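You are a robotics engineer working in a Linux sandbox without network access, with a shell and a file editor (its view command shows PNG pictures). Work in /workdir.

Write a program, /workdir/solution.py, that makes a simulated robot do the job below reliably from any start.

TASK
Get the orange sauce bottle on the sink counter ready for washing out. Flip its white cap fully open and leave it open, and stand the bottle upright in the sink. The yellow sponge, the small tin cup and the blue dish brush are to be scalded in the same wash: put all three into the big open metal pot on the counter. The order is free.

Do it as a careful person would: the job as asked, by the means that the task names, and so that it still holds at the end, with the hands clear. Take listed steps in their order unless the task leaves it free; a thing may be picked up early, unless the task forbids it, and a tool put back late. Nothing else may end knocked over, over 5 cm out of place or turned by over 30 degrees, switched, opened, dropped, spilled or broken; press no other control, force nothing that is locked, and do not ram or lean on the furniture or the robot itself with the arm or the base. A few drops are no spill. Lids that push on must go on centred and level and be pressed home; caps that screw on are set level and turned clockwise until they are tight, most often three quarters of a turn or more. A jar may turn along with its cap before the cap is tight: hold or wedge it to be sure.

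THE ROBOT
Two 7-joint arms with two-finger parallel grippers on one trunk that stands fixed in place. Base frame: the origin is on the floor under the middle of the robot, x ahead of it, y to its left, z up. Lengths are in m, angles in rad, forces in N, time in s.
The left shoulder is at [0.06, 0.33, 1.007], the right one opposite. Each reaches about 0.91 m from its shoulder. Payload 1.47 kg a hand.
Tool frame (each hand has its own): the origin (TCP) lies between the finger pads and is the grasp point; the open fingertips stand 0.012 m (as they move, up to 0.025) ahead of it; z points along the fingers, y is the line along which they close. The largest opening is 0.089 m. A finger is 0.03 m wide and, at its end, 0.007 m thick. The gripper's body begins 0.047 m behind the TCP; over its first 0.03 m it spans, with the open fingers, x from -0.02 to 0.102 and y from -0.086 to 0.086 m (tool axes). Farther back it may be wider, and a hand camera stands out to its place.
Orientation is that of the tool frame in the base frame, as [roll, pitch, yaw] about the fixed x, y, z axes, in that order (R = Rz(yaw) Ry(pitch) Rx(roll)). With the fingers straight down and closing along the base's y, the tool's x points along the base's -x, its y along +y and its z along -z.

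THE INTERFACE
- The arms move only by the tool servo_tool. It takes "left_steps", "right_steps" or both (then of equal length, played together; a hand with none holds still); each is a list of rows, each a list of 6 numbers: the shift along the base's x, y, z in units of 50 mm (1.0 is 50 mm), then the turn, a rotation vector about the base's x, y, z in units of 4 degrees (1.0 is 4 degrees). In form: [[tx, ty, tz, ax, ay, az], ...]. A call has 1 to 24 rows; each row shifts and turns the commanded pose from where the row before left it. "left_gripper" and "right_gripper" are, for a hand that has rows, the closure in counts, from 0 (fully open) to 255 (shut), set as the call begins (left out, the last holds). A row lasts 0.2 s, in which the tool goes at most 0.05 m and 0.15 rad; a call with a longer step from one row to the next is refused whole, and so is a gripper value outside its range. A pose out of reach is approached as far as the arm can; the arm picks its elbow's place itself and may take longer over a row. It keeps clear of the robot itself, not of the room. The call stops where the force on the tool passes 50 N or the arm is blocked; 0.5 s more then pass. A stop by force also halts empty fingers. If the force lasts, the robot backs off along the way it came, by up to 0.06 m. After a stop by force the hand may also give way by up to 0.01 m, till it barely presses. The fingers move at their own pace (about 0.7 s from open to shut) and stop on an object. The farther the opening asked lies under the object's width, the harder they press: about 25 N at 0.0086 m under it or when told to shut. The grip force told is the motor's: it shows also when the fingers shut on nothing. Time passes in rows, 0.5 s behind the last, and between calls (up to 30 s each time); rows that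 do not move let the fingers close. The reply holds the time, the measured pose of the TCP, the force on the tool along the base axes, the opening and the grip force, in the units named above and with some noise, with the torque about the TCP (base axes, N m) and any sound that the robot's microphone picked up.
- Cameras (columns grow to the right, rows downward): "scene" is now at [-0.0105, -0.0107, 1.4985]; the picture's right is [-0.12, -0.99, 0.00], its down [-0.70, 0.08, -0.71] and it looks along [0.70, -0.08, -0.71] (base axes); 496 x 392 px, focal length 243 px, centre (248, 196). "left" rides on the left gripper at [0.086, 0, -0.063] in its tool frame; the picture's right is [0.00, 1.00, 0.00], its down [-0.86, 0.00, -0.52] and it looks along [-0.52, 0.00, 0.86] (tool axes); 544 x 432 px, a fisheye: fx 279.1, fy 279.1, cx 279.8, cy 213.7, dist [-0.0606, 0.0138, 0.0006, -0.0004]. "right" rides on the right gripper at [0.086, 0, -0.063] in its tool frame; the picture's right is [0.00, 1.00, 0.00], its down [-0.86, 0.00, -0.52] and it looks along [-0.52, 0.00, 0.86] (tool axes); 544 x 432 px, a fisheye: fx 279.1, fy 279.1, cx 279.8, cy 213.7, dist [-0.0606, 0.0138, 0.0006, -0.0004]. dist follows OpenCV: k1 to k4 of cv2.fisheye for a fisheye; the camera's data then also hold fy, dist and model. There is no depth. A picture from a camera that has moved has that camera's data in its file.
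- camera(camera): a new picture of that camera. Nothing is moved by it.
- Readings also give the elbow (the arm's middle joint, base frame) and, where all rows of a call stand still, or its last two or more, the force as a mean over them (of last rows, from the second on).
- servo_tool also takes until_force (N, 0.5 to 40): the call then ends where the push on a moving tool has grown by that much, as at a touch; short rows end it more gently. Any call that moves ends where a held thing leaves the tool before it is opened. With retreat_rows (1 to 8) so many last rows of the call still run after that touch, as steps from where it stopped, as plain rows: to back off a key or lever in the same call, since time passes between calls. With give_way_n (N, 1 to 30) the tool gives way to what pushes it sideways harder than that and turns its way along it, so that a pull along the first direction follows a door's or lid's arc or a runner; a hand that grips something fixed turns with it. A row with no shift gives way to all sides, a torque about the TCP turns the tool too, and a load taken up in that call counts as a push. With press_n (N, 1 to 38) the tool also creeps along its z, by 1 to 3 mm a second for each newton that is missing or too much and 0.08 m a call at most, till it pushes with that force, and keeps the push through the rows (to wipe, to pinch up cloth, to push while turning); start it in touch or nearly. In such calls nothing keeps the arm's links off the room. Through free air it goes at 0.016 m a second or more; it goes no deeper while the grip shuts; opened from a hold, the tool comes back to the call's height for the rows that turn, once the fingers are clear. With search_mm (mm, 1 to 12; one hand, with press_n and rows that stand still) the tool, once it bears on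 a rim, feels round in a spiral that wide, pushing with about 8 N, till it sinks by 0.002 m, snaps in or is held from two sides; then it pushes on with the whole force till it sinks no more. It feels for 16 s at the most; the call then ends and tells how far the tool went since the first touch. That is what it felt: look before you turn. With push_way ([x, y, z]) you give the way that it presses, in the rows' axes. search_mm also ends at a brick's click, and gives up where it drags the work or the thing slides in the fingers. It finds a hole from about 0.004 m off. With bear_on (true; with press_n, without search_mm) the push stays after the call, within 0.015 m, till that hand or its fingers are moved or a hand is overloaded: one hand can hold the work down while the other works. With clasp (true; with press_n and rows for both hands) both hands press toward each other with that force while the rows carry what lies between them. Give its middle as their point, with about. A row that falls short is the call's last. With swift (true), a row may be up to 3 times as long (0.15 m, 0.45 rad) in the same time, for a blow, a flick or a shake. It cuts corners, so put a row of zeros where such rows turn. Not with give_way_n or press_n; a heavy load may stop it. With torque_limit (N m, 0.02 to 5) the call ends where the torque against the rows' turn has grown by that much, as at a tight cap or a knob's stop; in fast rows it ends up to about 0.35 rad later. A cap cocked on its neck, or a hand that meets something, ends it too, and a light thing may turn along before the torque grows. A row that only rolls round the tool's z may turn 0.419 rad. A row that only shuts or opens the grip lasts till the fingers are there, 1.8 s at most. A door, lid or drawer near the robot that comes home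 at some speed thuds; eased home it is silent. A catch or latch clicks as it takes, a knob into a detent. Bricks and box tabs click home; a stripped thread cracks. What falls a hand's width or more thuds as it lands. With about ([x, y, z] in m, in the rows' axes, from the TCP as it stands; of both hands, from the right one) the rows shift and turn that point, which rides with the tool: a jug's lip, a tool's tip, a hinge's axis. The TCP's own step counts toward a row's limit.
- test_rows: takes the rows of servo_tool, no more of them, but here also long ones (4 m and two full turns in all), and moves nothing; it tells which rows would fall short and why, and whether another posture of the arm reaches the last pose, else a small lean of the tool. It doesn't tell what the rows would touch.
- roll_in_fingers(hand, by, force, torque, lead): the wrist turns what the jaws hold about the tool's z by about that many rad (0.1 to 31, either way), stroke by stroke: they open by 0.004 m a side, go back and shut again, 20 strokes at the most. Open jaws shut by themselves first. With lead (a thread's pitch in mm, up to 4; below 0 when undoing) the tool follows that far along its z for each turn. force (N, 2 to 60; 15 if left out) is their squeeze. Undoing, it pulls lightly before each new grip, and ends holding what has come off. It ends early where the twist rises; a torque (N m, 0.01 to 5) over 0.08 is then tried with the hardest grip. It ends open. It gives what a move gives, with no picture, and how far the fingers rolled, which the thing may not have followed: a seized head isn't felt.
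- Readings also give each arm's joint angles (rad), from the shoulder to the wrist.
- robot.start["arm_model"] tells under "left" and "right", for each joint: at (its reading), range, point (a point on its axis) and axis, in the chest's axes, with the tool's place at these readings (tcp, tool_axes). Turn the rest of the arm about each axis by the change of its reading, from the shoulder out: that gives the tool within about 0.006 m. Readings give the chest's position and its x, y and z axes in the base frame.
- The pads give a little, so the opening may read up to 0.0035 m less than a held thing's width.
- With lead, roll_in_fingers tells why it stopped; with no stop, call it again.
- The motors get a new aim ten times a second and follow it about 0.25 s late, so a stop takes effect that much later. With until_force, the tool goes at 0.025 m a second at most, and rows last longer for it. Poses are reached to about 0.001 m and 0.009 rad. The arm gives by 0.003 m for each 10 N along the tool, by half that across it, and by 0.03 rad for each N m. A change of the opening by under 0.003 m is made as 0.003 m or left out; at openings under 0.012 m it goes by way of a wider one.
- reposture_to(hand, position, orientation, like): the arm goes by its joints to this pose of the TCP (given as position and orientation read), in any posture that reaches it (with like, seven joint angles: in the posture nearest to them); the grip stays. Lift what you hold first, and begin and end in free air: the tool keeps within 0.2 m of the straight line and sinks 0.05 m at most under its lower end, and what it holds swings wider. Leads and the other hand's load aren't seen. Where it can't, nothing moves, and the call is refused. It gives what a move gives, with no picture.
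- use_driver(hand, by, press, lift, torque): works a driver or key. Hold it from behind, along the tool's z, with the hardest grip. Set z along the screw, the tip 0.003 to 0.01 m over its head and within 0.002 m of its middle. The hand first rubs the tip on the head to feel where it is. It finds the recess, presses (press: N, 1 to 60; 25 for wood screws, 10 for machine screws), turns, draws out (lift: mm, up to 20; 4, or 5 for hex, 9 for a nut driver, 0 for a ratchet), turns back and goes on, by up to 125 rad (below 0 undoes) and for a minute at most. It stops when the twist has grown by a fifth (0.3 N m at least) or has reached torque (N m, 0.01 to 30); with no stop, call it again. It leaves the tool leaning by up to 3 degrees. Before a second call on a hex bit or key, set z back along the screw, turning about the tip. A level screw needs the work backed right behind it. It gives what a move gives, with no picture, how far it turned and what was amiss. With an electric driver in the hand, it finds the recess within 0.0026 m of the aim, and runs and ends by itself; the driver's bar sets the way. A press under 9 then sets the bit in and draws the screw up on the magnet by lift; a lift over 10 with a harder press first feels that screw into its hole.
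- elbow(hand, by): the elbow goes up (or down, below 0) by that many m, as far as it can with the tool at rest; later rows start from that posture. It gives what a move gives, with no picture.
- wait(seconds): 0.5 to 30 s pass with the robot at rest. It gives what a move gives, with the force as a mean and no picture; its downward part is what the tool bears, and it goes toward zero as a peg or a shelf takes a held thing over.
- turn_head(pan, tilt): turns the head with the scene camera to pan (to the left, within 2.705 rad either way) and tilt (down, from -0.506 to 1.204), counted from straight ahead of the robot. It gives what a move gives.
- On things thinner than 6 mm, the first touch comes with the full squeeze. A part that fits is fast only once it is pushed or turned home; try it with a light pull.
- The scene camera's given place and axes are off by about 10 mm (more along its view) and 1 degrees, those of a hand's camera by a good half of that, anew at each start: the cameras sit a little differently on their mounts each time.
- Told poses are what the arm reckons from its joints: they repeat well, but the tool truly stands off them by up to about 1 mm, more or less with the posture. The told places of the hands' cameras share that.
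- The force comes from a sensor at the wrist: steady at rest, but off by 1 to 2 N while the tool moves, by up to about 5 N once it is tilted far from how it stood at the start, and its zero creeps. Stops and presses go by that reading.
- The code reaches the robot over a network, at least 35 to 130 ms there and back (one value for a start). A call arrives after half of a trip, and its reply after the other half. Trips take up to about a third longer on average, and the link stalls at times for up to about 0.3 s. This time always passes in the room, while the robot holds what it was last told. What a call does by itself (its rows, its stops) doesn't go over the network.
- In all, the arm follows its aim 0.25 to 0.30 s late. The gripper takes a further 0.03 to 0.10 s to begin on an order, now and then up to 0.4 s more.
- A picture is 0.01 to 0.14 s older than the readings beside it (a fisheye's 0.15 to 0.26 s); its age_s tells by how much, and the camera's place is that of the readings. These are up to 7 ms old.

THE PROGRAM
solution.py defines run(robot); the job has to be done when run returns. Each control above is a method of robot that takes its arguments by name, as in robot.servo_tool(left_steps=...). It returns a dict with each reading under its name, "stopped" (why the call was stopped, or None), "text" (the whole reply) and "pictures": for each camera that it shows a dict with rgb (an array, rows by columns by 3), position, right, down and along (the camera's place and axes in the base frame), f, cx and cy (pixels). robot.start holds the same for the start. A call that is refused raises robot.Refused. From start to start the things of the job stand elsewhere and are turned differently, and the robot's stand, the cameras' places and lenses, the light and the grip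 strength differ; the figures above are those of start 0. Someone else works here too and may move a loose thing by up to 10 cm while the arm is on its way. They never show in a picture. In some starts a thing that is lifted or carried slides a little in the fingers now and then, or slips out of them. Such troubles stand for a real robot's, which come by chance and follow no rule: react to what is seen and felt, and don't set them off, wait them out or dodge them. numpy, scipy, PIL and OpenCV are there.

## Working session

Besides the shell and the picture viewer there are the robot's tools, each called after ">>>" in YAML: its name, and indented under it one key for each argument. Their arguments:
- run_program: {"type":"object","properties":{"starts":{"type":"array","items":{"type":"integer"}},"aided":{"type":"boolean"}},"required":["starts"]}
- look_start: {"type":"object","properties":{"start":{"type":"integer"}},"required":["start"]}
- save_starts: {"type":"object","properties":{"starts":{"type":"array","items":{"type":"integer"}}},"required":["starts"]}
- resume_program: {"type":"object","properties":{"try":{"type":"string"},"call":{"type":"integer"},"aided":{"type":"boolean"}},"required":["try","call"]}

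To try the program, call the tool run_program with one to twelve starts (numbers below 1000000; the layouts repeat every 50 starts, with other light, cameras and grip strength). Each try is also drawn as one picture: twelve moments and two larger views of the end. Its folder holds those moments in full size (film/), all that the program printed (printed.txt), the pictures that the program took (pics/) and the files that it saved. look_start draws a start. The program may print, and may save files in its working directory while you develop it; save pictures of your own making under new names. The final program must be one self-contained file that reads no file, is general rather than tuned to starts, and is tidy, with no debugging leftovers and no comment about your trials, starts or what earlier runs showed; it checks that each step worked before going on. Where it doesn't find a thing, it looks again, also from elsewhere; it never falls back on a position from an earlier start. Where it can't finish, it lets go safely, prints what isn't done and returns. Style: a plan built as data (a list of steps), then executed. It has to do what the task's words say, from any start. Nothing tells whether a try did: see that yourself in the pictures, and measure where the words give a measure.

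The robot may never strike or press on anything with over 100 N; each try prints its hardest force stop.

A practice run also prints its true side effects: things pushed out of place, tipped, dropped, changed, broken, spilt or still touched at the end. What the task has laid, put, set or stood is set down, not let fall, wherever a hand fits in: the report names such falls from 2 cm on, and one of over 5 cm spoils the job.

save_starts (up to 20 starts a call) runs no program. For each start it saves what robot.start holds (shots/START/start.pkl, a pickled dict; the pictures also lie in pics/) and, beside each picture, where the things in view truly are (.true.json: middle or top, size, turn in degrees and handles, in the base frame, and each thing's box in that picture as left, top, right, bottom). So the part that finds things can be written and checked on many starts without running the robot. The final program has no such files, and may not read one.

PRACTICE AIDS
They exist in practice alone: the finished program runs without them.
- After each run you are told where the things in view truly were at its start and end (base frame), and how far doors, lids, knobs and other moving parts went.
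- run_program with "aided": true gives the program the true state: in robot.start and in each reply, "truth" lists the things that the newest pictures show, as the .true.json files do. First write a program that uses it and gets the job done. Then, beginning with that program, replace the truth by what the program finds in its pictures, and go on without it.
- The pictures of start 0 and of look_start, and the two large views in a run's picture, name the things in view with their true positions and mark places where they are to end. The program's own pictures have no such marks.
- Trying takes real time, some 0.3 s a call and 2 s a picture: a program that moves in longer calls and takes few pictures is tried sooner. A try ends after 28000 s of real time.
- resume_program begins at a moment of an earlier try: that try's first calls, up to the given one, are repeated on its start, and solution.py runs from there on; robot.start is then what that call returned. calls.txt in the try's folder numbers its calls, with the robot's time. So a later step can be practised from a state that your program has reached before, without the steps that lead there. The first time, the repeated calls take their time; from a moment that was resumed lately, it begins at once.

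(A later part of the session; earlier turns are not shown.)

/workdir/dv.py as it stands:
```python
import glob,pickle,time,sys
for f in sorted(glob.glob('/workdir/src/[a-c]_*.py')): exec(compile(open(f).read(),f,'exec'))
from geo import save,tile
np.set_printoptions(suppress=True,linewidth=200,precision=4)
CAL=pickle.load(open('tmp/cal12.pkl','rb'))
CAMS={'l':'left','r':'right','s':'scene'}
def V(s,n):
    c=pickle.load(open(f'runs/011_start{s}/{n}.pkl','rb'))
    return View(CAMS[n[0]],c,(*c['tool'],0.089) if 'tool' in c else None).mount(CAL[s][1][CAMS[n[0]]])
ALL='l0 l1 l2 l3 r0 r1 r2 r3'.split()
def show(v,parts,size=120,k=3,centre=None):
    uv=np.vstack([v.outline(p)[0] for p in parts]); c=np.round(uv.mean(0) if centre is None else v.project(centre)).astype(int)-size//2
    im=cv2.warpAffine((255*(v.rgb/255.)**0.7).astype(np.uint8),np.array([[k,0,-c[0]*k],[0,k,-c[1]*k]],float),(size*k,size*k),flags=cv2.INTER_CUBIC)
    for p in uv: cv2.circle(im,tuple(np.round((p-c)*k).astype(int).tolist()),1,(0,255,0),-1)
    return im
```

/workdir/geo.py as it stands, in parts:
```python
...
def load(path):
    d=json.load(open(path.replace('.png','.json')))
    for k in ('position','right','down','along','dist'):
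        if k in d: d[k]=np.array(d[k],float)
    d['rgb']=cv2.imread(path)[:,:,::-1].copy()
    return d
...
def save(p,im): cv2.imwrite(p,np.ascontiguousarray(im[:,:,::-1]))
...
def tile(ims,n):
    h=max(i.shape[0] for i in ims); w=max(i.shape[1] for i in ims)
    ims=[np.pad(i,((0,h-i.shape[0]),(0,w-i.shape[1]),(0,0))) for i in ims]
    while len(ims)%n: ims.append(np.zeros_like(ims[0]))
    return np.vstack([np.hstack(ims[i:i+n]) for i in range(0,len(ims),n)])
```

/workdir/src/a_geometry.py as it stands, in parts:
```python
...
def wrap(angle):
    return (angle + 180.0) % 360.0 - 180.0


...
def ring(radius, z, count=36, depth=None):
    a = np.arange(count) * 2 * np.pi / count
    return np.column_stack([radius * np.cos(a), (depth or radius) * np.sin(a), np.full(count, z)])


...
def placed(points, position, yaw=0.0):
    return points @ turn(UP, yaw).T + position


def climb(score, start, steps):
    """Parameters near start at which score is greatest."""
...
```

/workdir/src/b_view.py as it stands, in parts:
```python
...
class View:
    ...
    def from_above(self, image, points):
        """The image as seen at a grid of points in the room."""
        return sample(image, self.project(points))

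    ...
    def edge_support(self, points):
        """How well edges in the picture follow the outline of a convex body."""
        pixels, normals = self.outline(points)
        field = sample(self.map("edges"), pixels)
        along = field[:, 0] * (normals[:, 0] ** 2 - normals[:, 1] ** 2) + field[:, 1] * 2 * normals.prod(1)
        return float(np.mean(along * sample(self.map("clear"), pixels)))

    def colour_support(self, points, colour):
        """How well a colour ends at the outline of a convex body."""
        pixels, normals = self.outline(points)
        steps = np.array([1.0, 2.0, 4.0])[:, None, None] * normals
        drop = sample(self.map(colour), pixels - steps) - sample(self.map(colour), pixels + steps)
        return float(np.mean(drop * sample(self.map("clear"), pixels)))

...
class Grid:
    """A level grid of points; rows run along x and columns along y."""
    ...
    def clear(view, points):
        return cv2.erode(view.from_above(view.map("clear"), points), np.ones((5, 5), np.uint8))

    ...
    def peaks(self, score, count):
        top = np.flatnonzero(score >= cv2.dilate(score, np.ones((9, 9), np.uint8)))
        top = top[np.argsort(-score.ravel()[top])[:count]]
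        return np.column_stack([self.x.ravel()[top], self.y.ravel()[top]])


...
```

View /workdir/tmp/a.png

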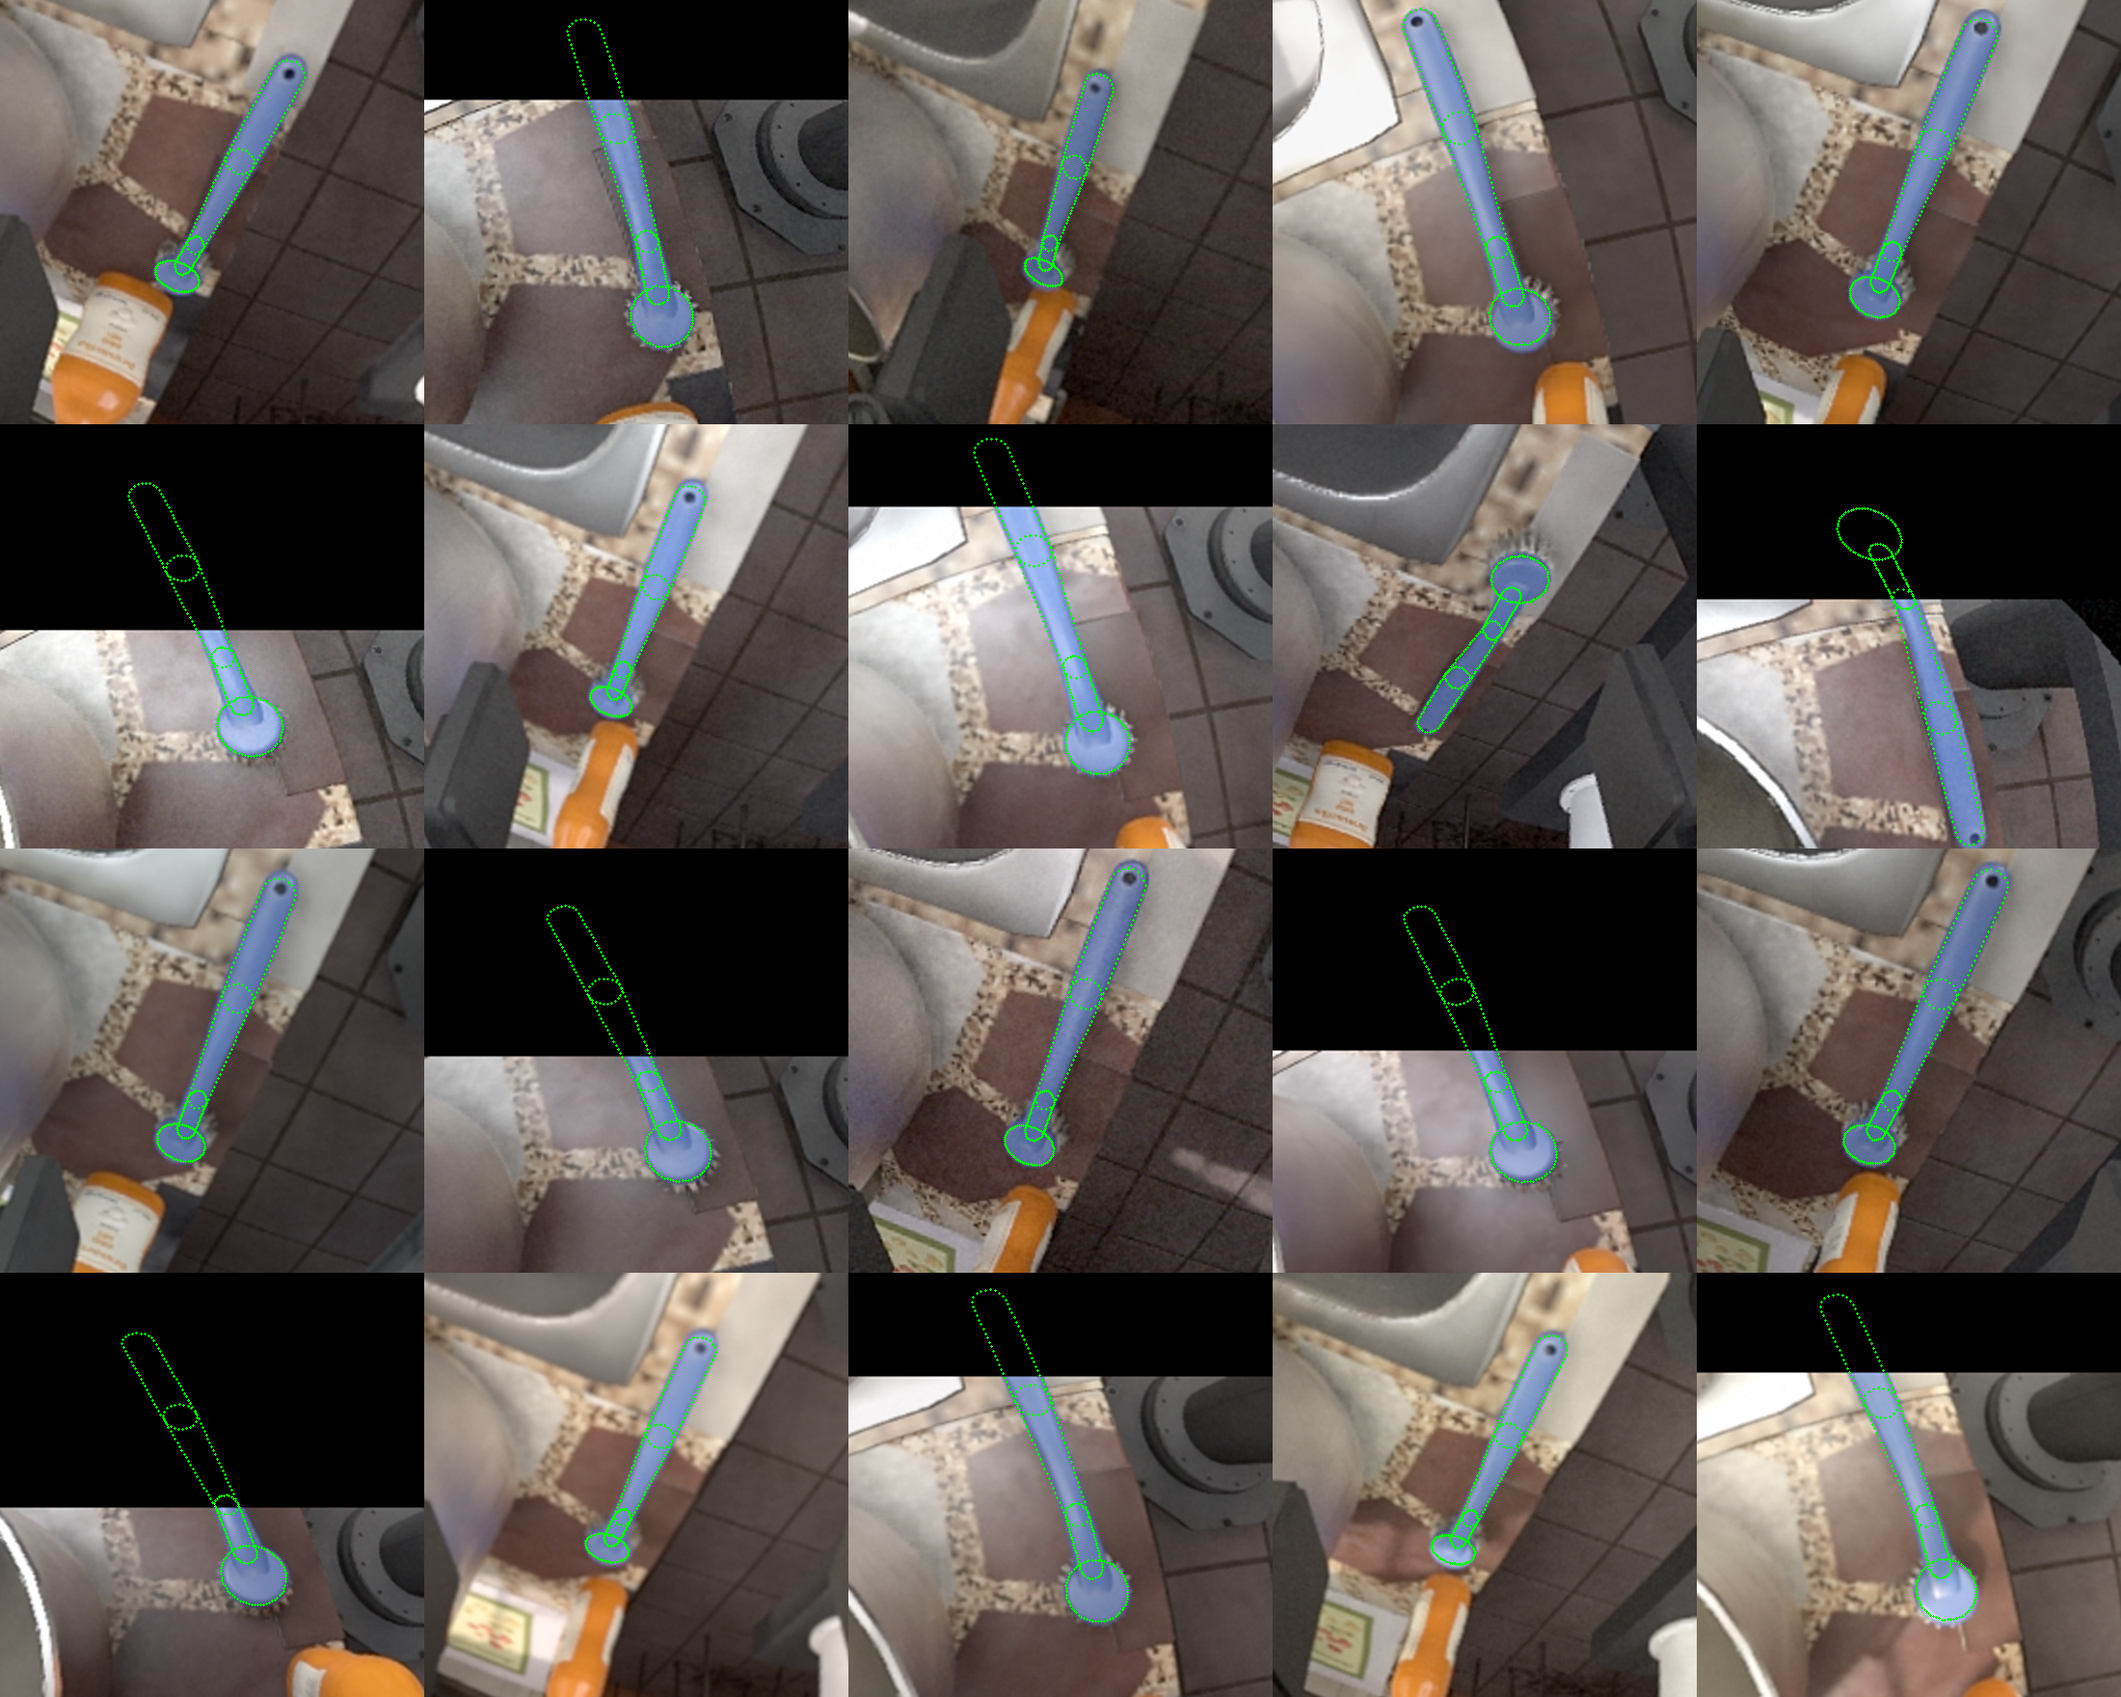

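```bash
cd /workdir; cat > e1.py <<'E'
from dv import *
S=pickle.load(open('tmp/sinks.pkl','rb'))
ims=[]
def oval(a,b,z,p=3.0):
    c=ring(1,0,32)[:,:2]; c/=(np.abs(c)**p).sum(1,keepdims=True)**(1/p); return np.c_[c*[a,b],np.full(32,z)]
def body(a0=.023,b0=.038,a1=.025,b1=.0425,z1=.11,a2=.024,b2=.040,z2=.135,a3=.021,b3=.030,z3=.157,r4=.016,z4=.175,p=2.6):
    return np.vstack([oval(a0,b0,0.004,p),oval(a1,b1,z1,p),oval(a2,b2,z2,p),oval(a3,b3,z3,2.2),ring(r4,z4)])
X0=[.023,.038,.025,.0425,.11,.024,.04,.135,.021,.03,.157,.016,.175,2.6]
cap=lambda r=0.02,a=0.1785,b=0.205: np.vstack([ring(r,a),ring(r,b)])
data=[];B={}
for s in range(12):
    vs=[V(s,n) for n in 'l0 l1 l2 l3 r2'.split()]; z=CAL[s][0]
    g=Grid((S[s][0]-0.26,S[s][0]+0.24),(S[s][1]-0.29,S[s][1]+0.87),0.002); P=g.at(z+0.145)
    w=np.array([Grid.clear(v,P) for v in vs]); c=np.array([v.from_above(v.map('orange'),P) for v in vs])
    m=(w*c).sum(0)/(w.sum(0)+0.3); m=cv2.GaussianBlur(m,(0,0),6); pk=g.peaks(m,2)
    f=lambda q,M=body(),C=cap(),vs=vs,z=z: sum(v.colour_support(placed(M,[q[0],q[1],z],q[2]),'orange')+v.edge_support(placed(M,[q[0],q[1],z],q[2]))+v.edge_support(C+[q[0],q[1],z]) for v in vs)
    t=time.time()
    qs=[climb(f,[*pk[0],a],[.005,.005,10]) for a in (0,45,90,135)]; q=max(qs,key=f)
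    qc=climb(lambda q:sum(v.edge_support(cap(*q[2:])+[q[0],q[1],z]) for v in vs),[*q[:2],.02,.1785,.205],[.001]*5)
    print(s,round(m.max(),2),q[:2]-S[s][:2],wrap(q[2]*2)/2,[round(f(k),2) for k in qs],qc[:2]-q[:2],qc[2:],round(time.time()-t,1))
    ims+=[show(v,[placed(body(),[q[0],q[1],z],q[2]),cap()+[q[0],q[1],z]],200,2) for v in vs[1:3]]
    data.append((f,q)); B[s]=q
save('tmp/a.png',tile(ims[:20],5)); pickle.dump(B,open('tmp/bottles.pkl','wb'))
x=climb(lambda x:sum(f(q,body(*x)) for f,q in data[:8]),X0,[.002]*13+[.3]); print(x)
E
python e1.py
```

```text
0 0.71 [-0.1855  0.5033] -74.39361931925447 [5.32, 4.89, 5.32, 5.32] [-0.     -0.0003] [0.0196 0.1796 0.203 ] 0.9
1 0.76 [0.2002 0.8533] -59.58990063470898 [0.39, 0.4, 0.28, 1.09] [ 0.0713 -0.0051] [0.0307 0.19   0.17  ] 0.9
2 0.72 [0.1971 0.8463] -58.42232865009419 [0.46, 1.08, 1.06, 1.21] [-0.0011  0.0019] [0.0187 0.1804 0.2054] 0.8
3 0.68 [0.1804 0.8387] 70.36779767814139 [0.11, 0.08, 0.47, -0.06] [0.0004 0.0029] [0.0228 0.1788 0.2045] 0.7
4 0.79 [-0.1889  0.5055] -87.41818710863583 [1.41, 4.66, 4.66, 4.66] [0.0004 0.0004] [0.0199 0.1819 0.2052] 1.0
5 0.75 [-0.1888  0.5042] -88.2190847735479 [5.81, 5.81, 5.7, 5.81] [0.0001 0.0004] [0.0195 0.1822 0.2059] 0.9
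6 0.83 [0.2119 0.8798] 37.37884587722564 [0.22, 1.87, 1.87, -0.03] [0. 0.] [0.02   0.1785 0.205 ] 0.8
7 0.86 [0.1978 0.8496] -58.4029596517324 [1.22, 1.28, 1.27, 1.53] [-0.011   0.0141] [0.018  0.1854 0.2046] 0.9
8 0.74 [0.197 0.849] -53.73060176528986 [0.97, 1.2, 1.3, 1.37] [-0.0005  0.0019] [0.0187 0.1773 0.2054] 0.9
9 0.77 [0.2126 0.8791] 57.48251375826402 [1.22, 1.21, 1.18, 1.23] [ 0.0034 -0.0102] [0.0178 0.1812 0.2041] 0.9
10 0.86 [0.2112 0.8827] 23.356604261535793 [0.42, 1.6, 1.5, 1.34] [ 0.0037 -0.0112] [0.0261 0.1815 0.2026] 1.1
11 0.78 [0.2032 0.8661] -82.17123319434788 [0.9, 0.8, 0.99, 1.62] [ 0.0008 -0.0073] [0.0206 0.1863 0.2065] 0.9
[0.0245 0.0404 0.0237 0.04   0.1253 0.0239 0.0388 0.1328 0.0254 0.0305 0.1482 0.0207 0.1486 2.9187]
```

View /workdir/tmp/a.png

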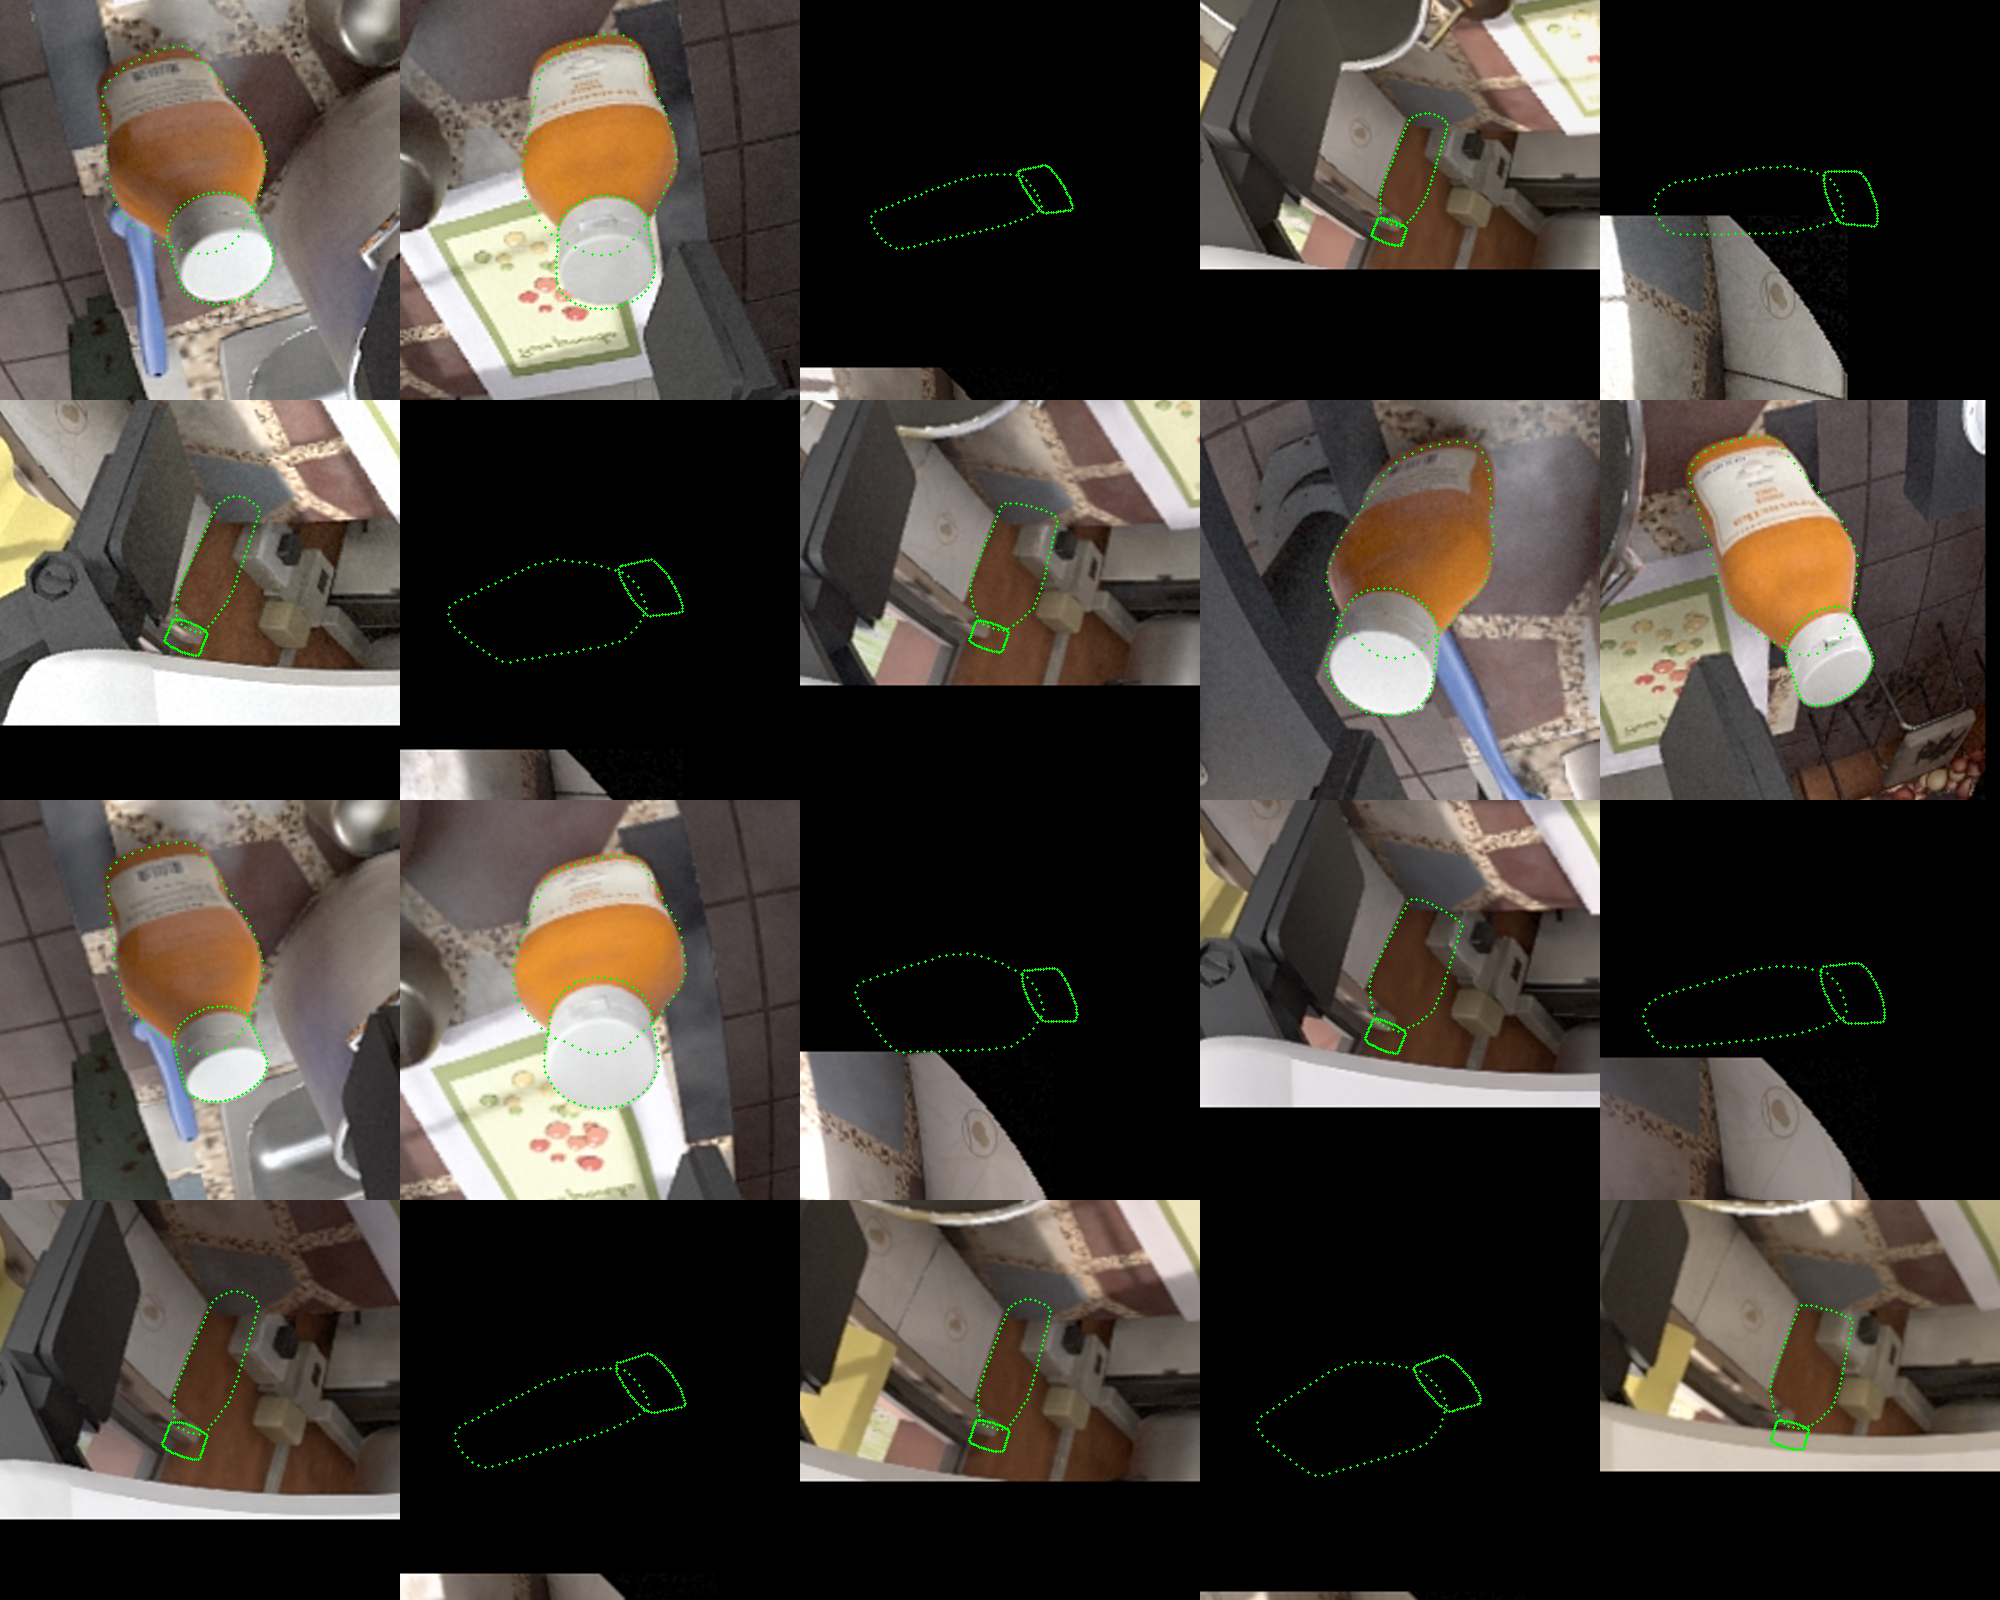

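```bash
cd /workdir; python - <<'E'
s=open('e1.py').read()
s=s.replace("pk=g.peaks(m,2)","pk=g.peaks(m,8)")
s=s.replace("    qs=[climb","    pk=[max(pk,key=lambda p:max(f(climb(f,[*p,a],[.008,.008,10])) for a in (45,)))]\n    qs=[climb")
s=s.replace("ims+=[show(v,[placed(body(),[q[0],q[1],z],q[2]),cap()+[q[0],q[1],z]],200,2) for v in vs[1:3]]","ims+=[show(v,[placed(body(),[q[0],q[1],z],q[2])],100,3,[q[0],q[1],z+0.19]) for v in vs[1:4]]")
s=s.replace("tile(ims[:20],5)","tile(ims,6)")
open('e1.py','w').write(s)
E
python e1.py
```

```text
0 0.71 [-0.1855  0.5033] -74.39361931925447 [5.32, 4.89, 5.32, 5.32] [-0.     -0.0003] [0.0196 0.1796 0.203 ] 2.3
1 0.76 [-0.22    0.4596] -8.960941540463779 [5.06, 1.47, 2.69, 5.06] [-0.0001 -0.0001] [0.0199 0.1813 0.2044] 2.1
2 0.72 [-0.2208  0.5133] 2.1265601306954522 [6.41, 6.41, 2.79, 6.41] [0.0001 0.0001] [0.02   0.1807 0.2037] 2.2
3 0.68 [-0.2241  0.4764] -0.4117312407560121 [4.74, 4.74, 1.04, 4.74] [ 0.0001 -0.0005] [0.0205 0.1811 0.2025] 2.3
4 0.79 [-0.1889  0.5055] -87.41818710863583 [1.41, 4.66, 4.66, 4.66] [0.0004 0.0004] [0.0199 0.1819 0.2052] 2.3
5 0.75 [-0.1888  0.5042] -88.2190847735479 [5.81, 5.81, 5.7, 5.81] [0.0001 0.0004] [0.0195 0.1822 0.2059] 2.4
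6 0.83 [-0.2222  0.4859] -8.550403954359567 [7.17, 7.16, 3.41, 7.16] [-0.0001  0.0002] [0.0197 0.1796 0.2037] 2.1
7 0.86 [-0.2321  0.4677] -4.088364609506186 [5.3, 5.3, 1.33, 5.3] [0.0002 0.0001] [0.0198 0.1818 0.2052] 2.3
8 0.74 [-0.228   0.4991] 1.0252548859563717 [5.03, 1.3, 1.28, 5.03] [ 0.0004 -0.0001] [0.0196 0.1806 0.205 ] 2.1
9 0.77 [-0.2259  0.4852] 5.533665678007196 [5.25, 5.21, 1.17, 5.25] [0.     0.0002] [0.02   0.1807 0.2045] 2.4
10 0.86 [-0.1885  0.5056] -79.31416978886665 [5.5, 5.35, 5.51, 5.51] [-0.0004  0.0001] [0.0202 0.1812 0.2034] 2.4
11 0.78 [-0.2267  0.4792] -14.077206576927267 [7.1, 7.1, 7.1, 7.1] [-0.0002  0.0005] [0.0199 0.1807 0.2045] 2.7
[0.0258 0.0403 0.0253 0.0402 0.1191 0.0242 0.0384 0.135  0.0194 0.021  0.1646 0.0081 0.1687 2.7084]
```

View /workdir/tmp/a.png

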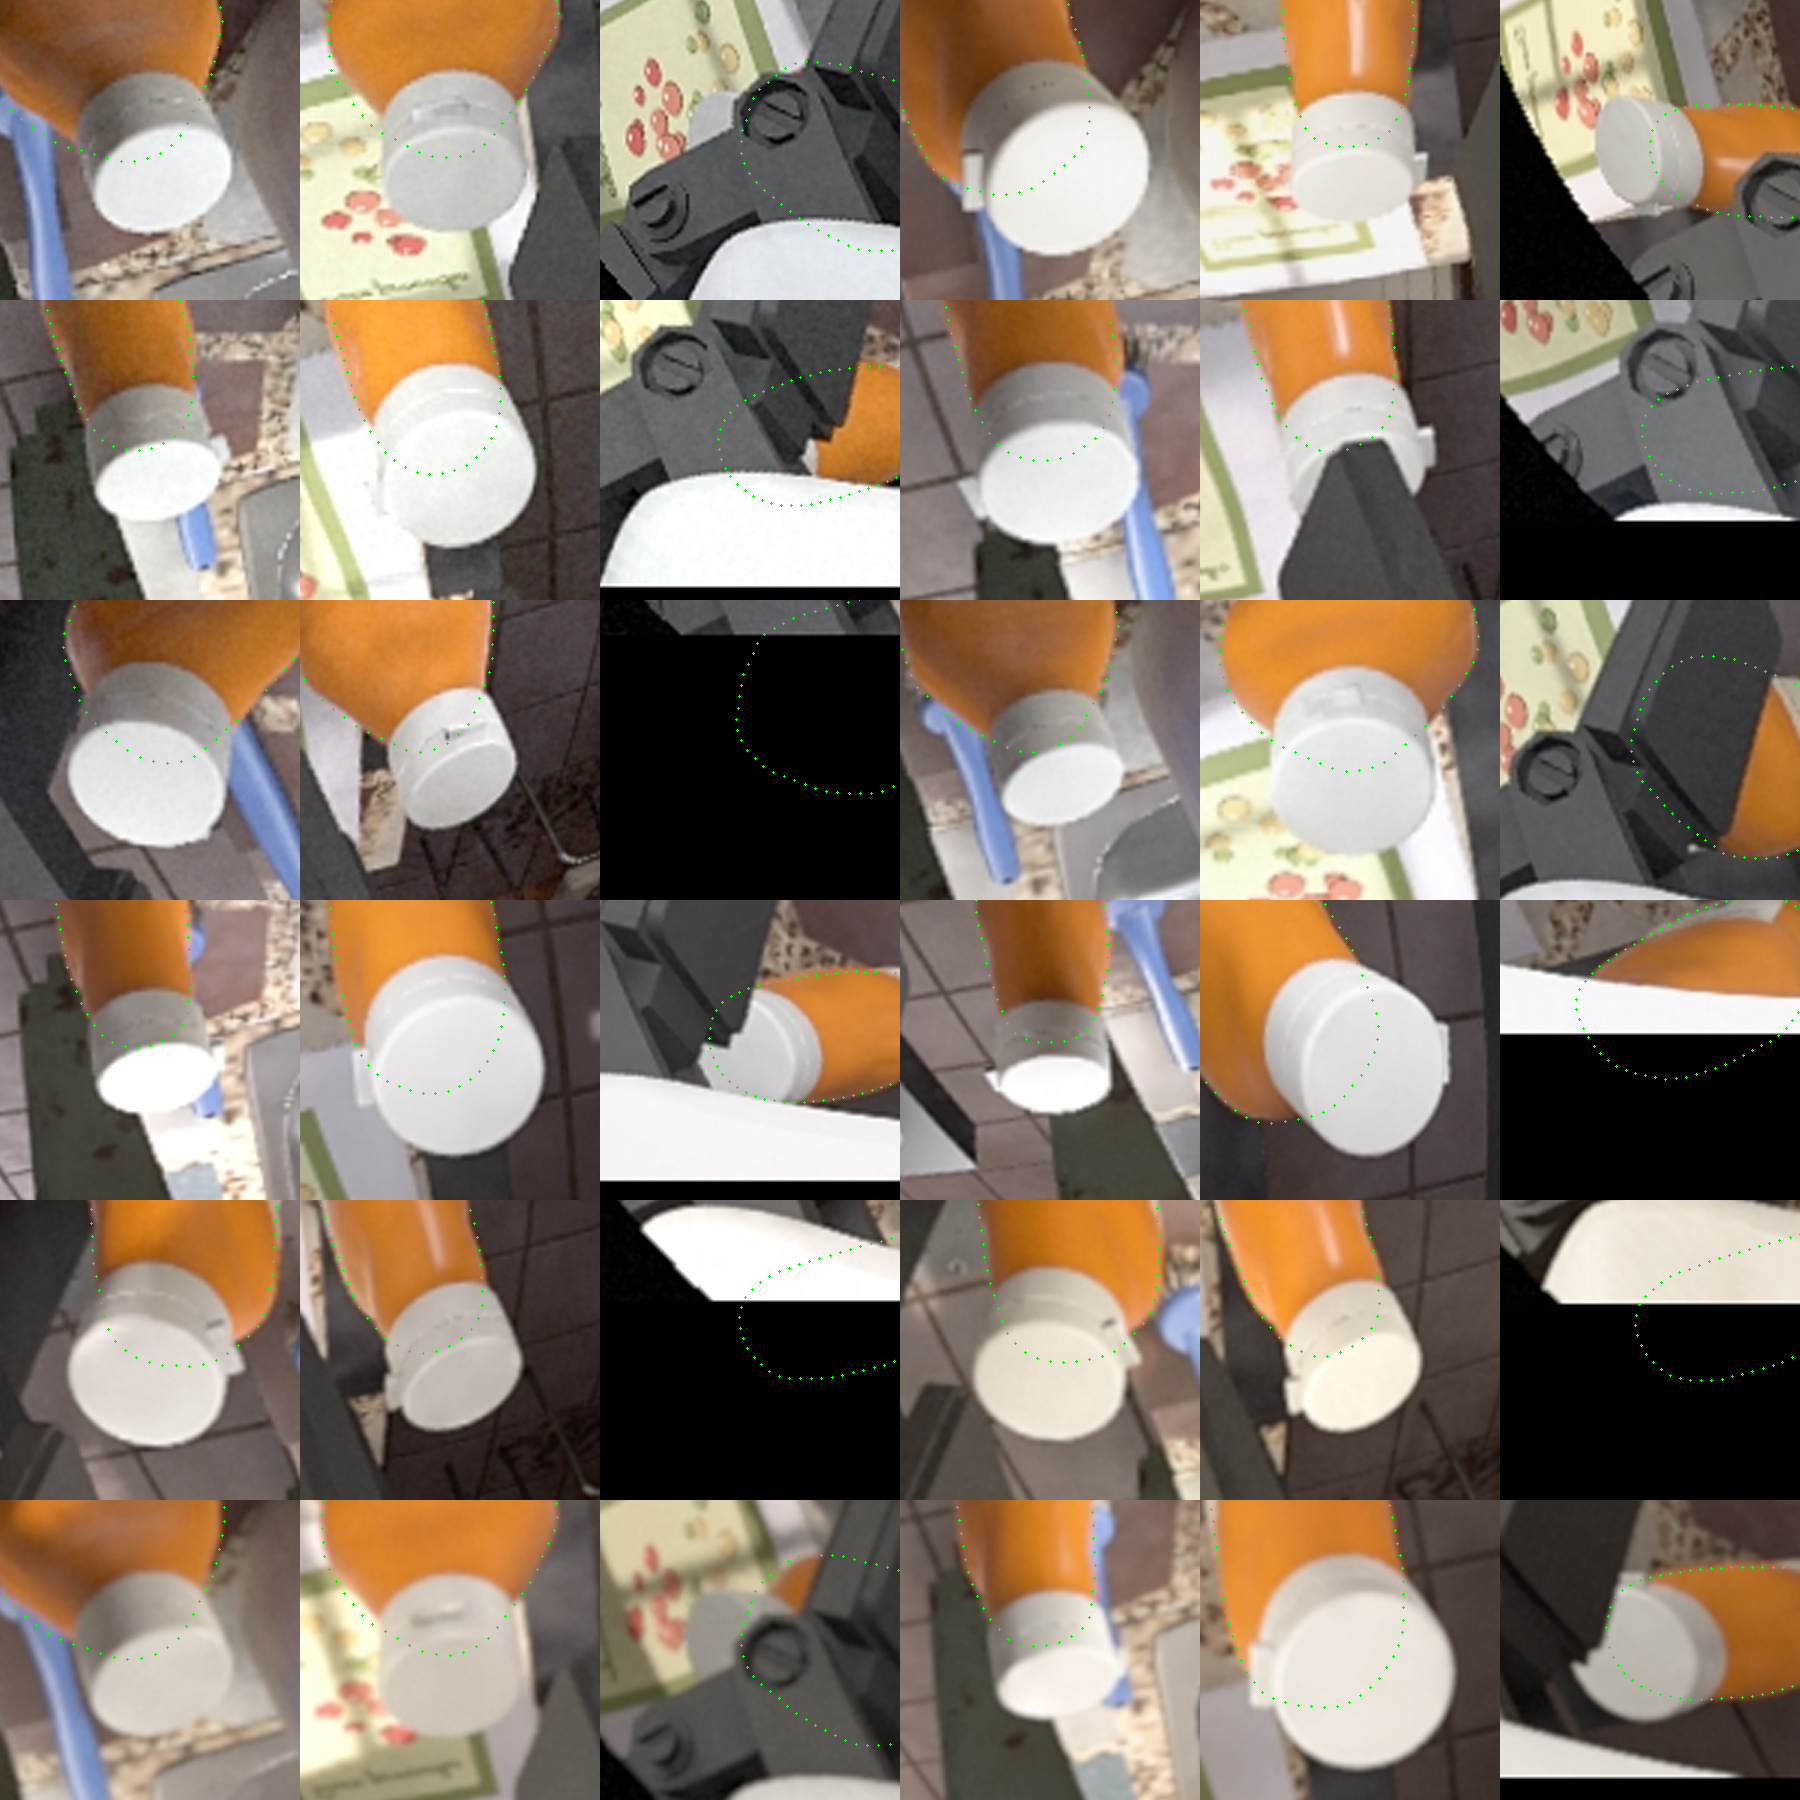

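```bash
cd /workdir; tail -n 14 runs/007_start0/printed.txt | cut -c1-230; echo; cat runs/007_start0/solution.py | tail -n 32; echo; cut -c1-230 runs/010_start0/printed.txt | tail -n 30;  tail -n 30 runs/010_start0/solution.py
```

```text
chest axes: [[1.0, 0.0, -0.0001], [0.0, 1.0, 0.0], [0.0001, 0.0, 1.0]]
head pan, tilt: [-0.117, 0.784]
left move [0.53  0.23  1.045] err [0.0006 0.0004 0.    ] rot 0.1 F [-0.3, -0.1, -6.0] w 0.0396 stop None q [0.419, 0.007, -0.211, 1.81, 0.0, 1.328, -2.149]
left move [0.53 0.23 1.02] err [-0.0007  0.      0.0102] rot 0 F [-0.2, -0.1, -5.0] w 0.0396 stop stopped in row 6 (left hand): the force on the tool changed by as much as was asked; the commanded pose now lies on the row's line, 
left grip 0 w 0.0883 f 0.0 F [0.0, 0.0, 0.0] None
left move [0.53 0.23 1.1 ] err [ 0.0002  0.0004 -0.0001] rot 0 F [0.1, -0.1, 0.0] w 0.0883 stop None q [0.408, 0.012, -0.202, 1.646, 0.003, 1.48, -2.147]
left move [0.431 0.329 1.1  ] err [ 0.0006 -0.0018  0.0009] rot 0 F [-0.1, 0.0, 0.0] w 0.0883 stop None q [0.335, -0.368, -0.26, 2.009, -0.094, 1.491, -2.258]
left jump [0.431 0.329 1.03 ] ik [-0.73  0.25 -0.01  2.65 -1.53 -1.53  0.25] 0.0 got [0.677, -1.41, -1.278, 2.955, 0.541, 0.297, -1.815] [-0.0006 -0.0003  0.    ] None 3.2
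left move [0.445 0.315 0.94 ] err [0.0007 0.0011 0.0009] rot 0 F [-1.9, 0.0, 1.3] w 0.0883 stop None q [0.855, -1.468, -1.653, 2.93, 0.461, 0.164, -2.101]
left move [0.525 0.236 0.94 ] err [ 0.0002 -0.0009 -0.0005] rot 0 F [-1.9, 0.2, 1.3] w 0.0883 stop None q [1.433, -1.744, -1.649, 2.773, 0.4, -0.323, -2.121]
left grip 255 w 0.0504 f 25.5 F [-1.7, 0.3, 1.5] None
right grip 255 w 0.0 f 19.6 F [0.3, 0.0, 0.1] None
right jump [0.417 0.117 1.03 ] ik [ 1.02  0.18 -0.    2.52  0.28 -0.94 -0.12] 0.0 got [0.929, 0.185, 0.091, 2.52, 0.283, -0.944, -0.136] [ 0.0003  0.0003 -0.0002] None 2.9
right move [0.481 0.181 1.005] err [ 0.0005  0.0001 -0.0005] rot 0.1 F [0.3, -0.3, 0.1] w 0.0 stop None q [0.967, 0.459, -0.009, 2.187, 0.22, -0.873, -0.101]

        if best is None or s.cost<best.cost: best=s
    return best.x,np.linalg.norm(best.fun[:6])
def jump(s,h,p,R):
    q,e=ik(MODEL[h],np.array(p,float),R)
    t=s.last['clock']
    s.last=s.r.reposture_to(hand=h,position=[float(v) for v in p],orientation=Rot.from_matrix(R).as_euler('xyz').tolist(),like=q.tolist())
    print(h,'jump',np.round(p,3),'ik',np.round(q,2),round(e,4),'got',s.last[h+'_joint angles'],np.round(s.pose(h)[0]-p,4),s.last['stopped'],round(s.last['clock']-t,1))
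Bot.jump=jump
def U(az): return np.array([np.cos(np.radians(az)),np.sin(np.radians(az)),0])
Z=np.array([0,0,1.])
MODEL={'left': {'at': [0.76637, -0.26791, -0.04032, 1.30481, -0.01274, 2.10522, -2.42217], 'range': [[-3.05433, 3.05433], [-2.02458, 2.05949], [-3.05433, 3.05433], [-0.05236, 3.15905], [-3.05433, 3.05433], [-1.65806, 3.10669], [-3.05433, 3.05433]], 'point': [[0.06, 0.33, 0.0], [0.06, 0.33, 0.0], [0.0041, 0.3838, 0.2825], [0.042, 0.3503, 0.2964], [0.2345, 0.1823, 0.5374], [0.2345, 0.1823, 0.5374], [0.2915, 0.1322, 0.4404]], 'axis': [[0.0, 0.0, -1.0], [0.6936, 0.7204, 0.0], [0.1907, -0.1837, -0.9643], [0.665, 0.7468, -0.0107], [-0.6466, 0.5684, -0.5088], [0.6602, 0.7511, 0.0002], [0.0003, -0.0005, 1.0]], 'slides': [False, False, False, False, False, False, False], 'tcp': [0.2915, 0.1323, 0.2906], 'tool_axes': [[-1.0, 0.0016, 0.0003], [0.0016, 1.0, 0.0005], [-0.0003, 0.0005, -1.0]]}, 'right': {'at': [0.73094, -0.28082, 0.00332, 1.41721, 0.00052, 2.00573, -2.40716], 'range': [[-3.05433, 3.05433], [-2.02458, 2.05949], [-3.05433, 3.05433], [-0.05236, 3.15905], [-3.05433, 3.05433], [-1.65806, 3.10669], [-3.05433, 3.05433]], 'point': [[0.06, -0.33, 0.0], [0.06, -0.33, 0.0], [-0.0005, -0.3842, 0.2815], [0.037, -0.3504, 0.2961], [0.2433, -0.1639, 0.5105], [0.2433, -0.1639, 0.5105], [0.2997, -0.1131, 0.4135]], 'axis': [[0.0, 0.0, 1.0], [-0.6676, 0.7445, 0.0], [-0.2063, -0.185, 0.9608], [-0.67, 0.7423, -0.0009], [0.6731, 0.6081, 0.4209], [-0.6702, 0.7422, -0.0004], [-0.0001, -0.0007, -1.0]], 'slides': [False, False, False, False, False, False, False], 'tcp': [0.2996, -0.1132, 0.2637], 'tool_axes': [[-1.0, -0.0001, 0.0001], [-0.0001, 1.0, -0.0007], [-0.0001, -0.0007, -1.0]]}}
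def run(robot):
    b=Bot(robot)
    B=np.array([0.5303,0.230,0.83])
    b.jump('right',[0.33,-0.15,1.15],tool(30,45,180))
    b.jump('left',B+Z*0.28,tool(90,0)); b.snap('left','t0')
    b.move('left',B+Z*0.2,v=0.02); b.snap('left','t1')
    b.grip('left',255); 
    b.move('left',B+Z*0.215,v=0.01); b.snap('left','t2'); print(b.last['text'])
    b.move('left',B+Z*0.215,tool(45,0))
    b.move('left',B+Z*0.19,v=0.004,until_force=3)
    b.grip('left',0); b.move('left',B+Z*0.27,v=0.02); b.snap('left','t3')
    b.move('left',B+Z*0.27-U(-45)*0.14)
    R=tool(-45,88,180)
    b.jump('left',B+Z*0.2-U(-45)*0.14,R)
    b.move('left',B+Z*0.11-U(-45)*0.12); b.snap('left','t4')
    b.move('left',B+Z*0.11-U(-45)*0.008,v=0.02); b.snap('left','t5')
    b.grip('left',255); b.snap('left','t6'); b.snap('scene','t6s')
    R=tool(45,78,180)
    b.grip('right',255)
    b.jump('right',B+Z*0.2-U(45)*0.16,R); b.snap('right','t7')
    b.move('right',B+Z*0.175-U(45)*0.07,R,v=0.02); b.snap('right','t8'); b.snap('left','t8l')

edge r 0.0202 z 0.2397  F along -0.2 up 0.5 | left up -0.0 w 0.0504
edge r 0.0521 z 0.2243  F along -0.1 up 0.5 | left up 0.0 w 0.0504
["stopped in row 4 (right hand): the force on the tool changed by as much as was asked; the commanded pose now lies on the row's line, as far along as the tool got"]
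edge r 0.0526 z 0.2210  F along 0.6 up 0.9 | left up -0.1 w 0.0504
edge r 0.0530 z 0.2195  F along 1.7 up 1.7 | left up -0.0 w 0.0504
edge r 0.0536 z 0.2173  F along 3.2 up 2.6 | left up -0.1 w 0.0504
edge r 0.0293 z 0.2493  F along 0.4 up 0.4 | left up -0.0 w 0.0504
    return best.x,np.linalg.norm(best.fun[:6])
def jump(s,h,p,R):
    q,e=ik(MODEL[h],np.array(p,float),R)
    t=s.last['clock']
    s.last=s.r.reposture_to(hand=h,position=[float(v) for v in p],orientation=Rot.from_matrix(R).as_euler('xyz').tolist(),like=q.tolist())
    print(h,'jump',np.round(p,3),'ik',np.round(q,2),round(e,4),'got',s.last[h+'_joint angles'],np.round(s.pose(h)[0]-p,4),s.last['stopped'],round(s.last['clock']-t,1))
Bot.jump=jump
def U(az): return np.array([np.cos(np.radians(az)),np.sin(np.radians(az)),0])
Z=np.array([0,0,1.])
MODEL={'left': {'at': [0.76637, -0.26791, -0.04032, 1.30481, -0.01274, 2.10522, -2.42217], 'range': [[-3.05433, 3.05433], [-2.02458, 2.05949], [-3.05433, 3.05433], [-0.05236, 3.15905], [-3.05433, 3.05433], [-1.65806, 3.10669], [-3.05433, 3.05433]], 'point': [[0.06, 0.33, 0.0], [0.06, 0.33, 0.0], [0.0041, 0.3838, 0.2825], [0.042, 0.3503, 0.2964], [0.2345, 0.1823, 0.5374], [0.2345, 0.1823, 0.5374], [0.2915, 0.1322, 0.4404]], 'axis': [[0.0, 0.0, -1.0], [0.6936, 0.7204, 0.0], [0.1907, -0.1837, -0.9643], [0.665, 0.7468, -0.0107], [-0.6466, 0.5684, -0.5088], [0.6602, 0.7511, 0.0002], [0.0003, -0.0005, 1.0]], 'slides': [False, False, False, False, False, False, False], 'tcp': [0.2915, 0.1323, 0.2906], 'tool_axes': [[-1.0, 0.0016, 0.0003], [0.0016, 1.0, 0.0005], [-0.0003, 0.0005, -1.0]]}, 'right': {'at': [0.73094, -0.28082, 0.00332, 1.41721, 0.00052, 2.00573, -2.40716], 'range': [[-3.05433, 3.05433], [-2.02458, 2.05949], [-3.05433, 3.05433], [-0.05236, 3.15905], [-3.05433, 3.05433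], [-1.65806, 3.10669], [-3.05433, 3.05433]], 'point': [[0.06, -0.33, 0.0], [0.06, -0.33, 0.0], [-0.0005, -0.3842, 0.2815], [0.037, -0.3504, 0.2961], [0.2433, -0.1639, 0.5105], [0.2433, -0.1639, 0.5105], [0.2997, -0.1131, 0.4135]], 'axis': [[0.0, 0.0, 1.0], [-0.6676, 0.7445, 0.0], [-0.2063, -0.185, 0.9608], [-0.67, 0.7423, -0.0009], [0.6731, 0.6081, 0.4209], [-0.6702, 0.7422, -0.0004], [-0.0001, -0.0007, -1.0]], 'slides': [False, False, False, False, False, False, False], 'tcp': [0.2996, -0.1132, 0.2637], 'tool_axes': [[-1.0, -0.0001, 0.0001], [-0.0001, 1.0, -0.0007], [-0.0001, -0.0007, -1.0]]}}
def run(robot):
    b=Bot(robot); b.last=robot.wait(seconds=0.5)
    B=np.array([0.5303,0.230,0.83]); T=np.array([-0.015,0,0.025]); u=U(45)
    F0=np.array(b.last['right_mean force']); L0=np.array(b.last['left_mean force'])
    def rep():
        b.last=robot.wait(seconds=0.5); p,Q=b.pose('right'); e=p+Q@T-B; F=np.array(b.last['right_mean force'])-F0; L=np.array(b.last['left_mean force'])-L0
        print('edge r %.4f z %.4f  F along %.1f up %.1f | left up %.1f w %.4f'%(e@u,e[2],F@u,F[2],L[2],b.last['left_width']))
    def to(r,z,tilt,**kw):
        R=tool(45,tilt,180)
        r=b.move('right',B+u*r+Z*z-R@T,R,quiet=True,**kw); 
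        ex=[l for l in r['text'].split('\n') if not l.startswith(('left','right','chest','head','clock'))]
        if ex: print(ex)
        rep()
    to(0.02,0.24,50,v=0.01); robot.wait(seconds=5); b.snap('left','k0'); b.snap('right','k0r')
    to(0.053,0.225,50,v=0.01)
    to(0.053,0.17,50,v=0.003,until_force=2.5); b.snap('left','k1')
    p,Q=b.pose('right'); z=(p+Q@T-B)[2]
    to(0.053,z-0.002,50,v=0.002); b.snap('left','k2')
    to(0.053,z-0.004,50,v=0.002); b.snap('left','k3')
    to(0.03,0.25,50,v=0.01); robot.wait(seconds=10); b.snap('left','k4'); b.snap('right','k4r'); b.snap('scene','k4s')
```

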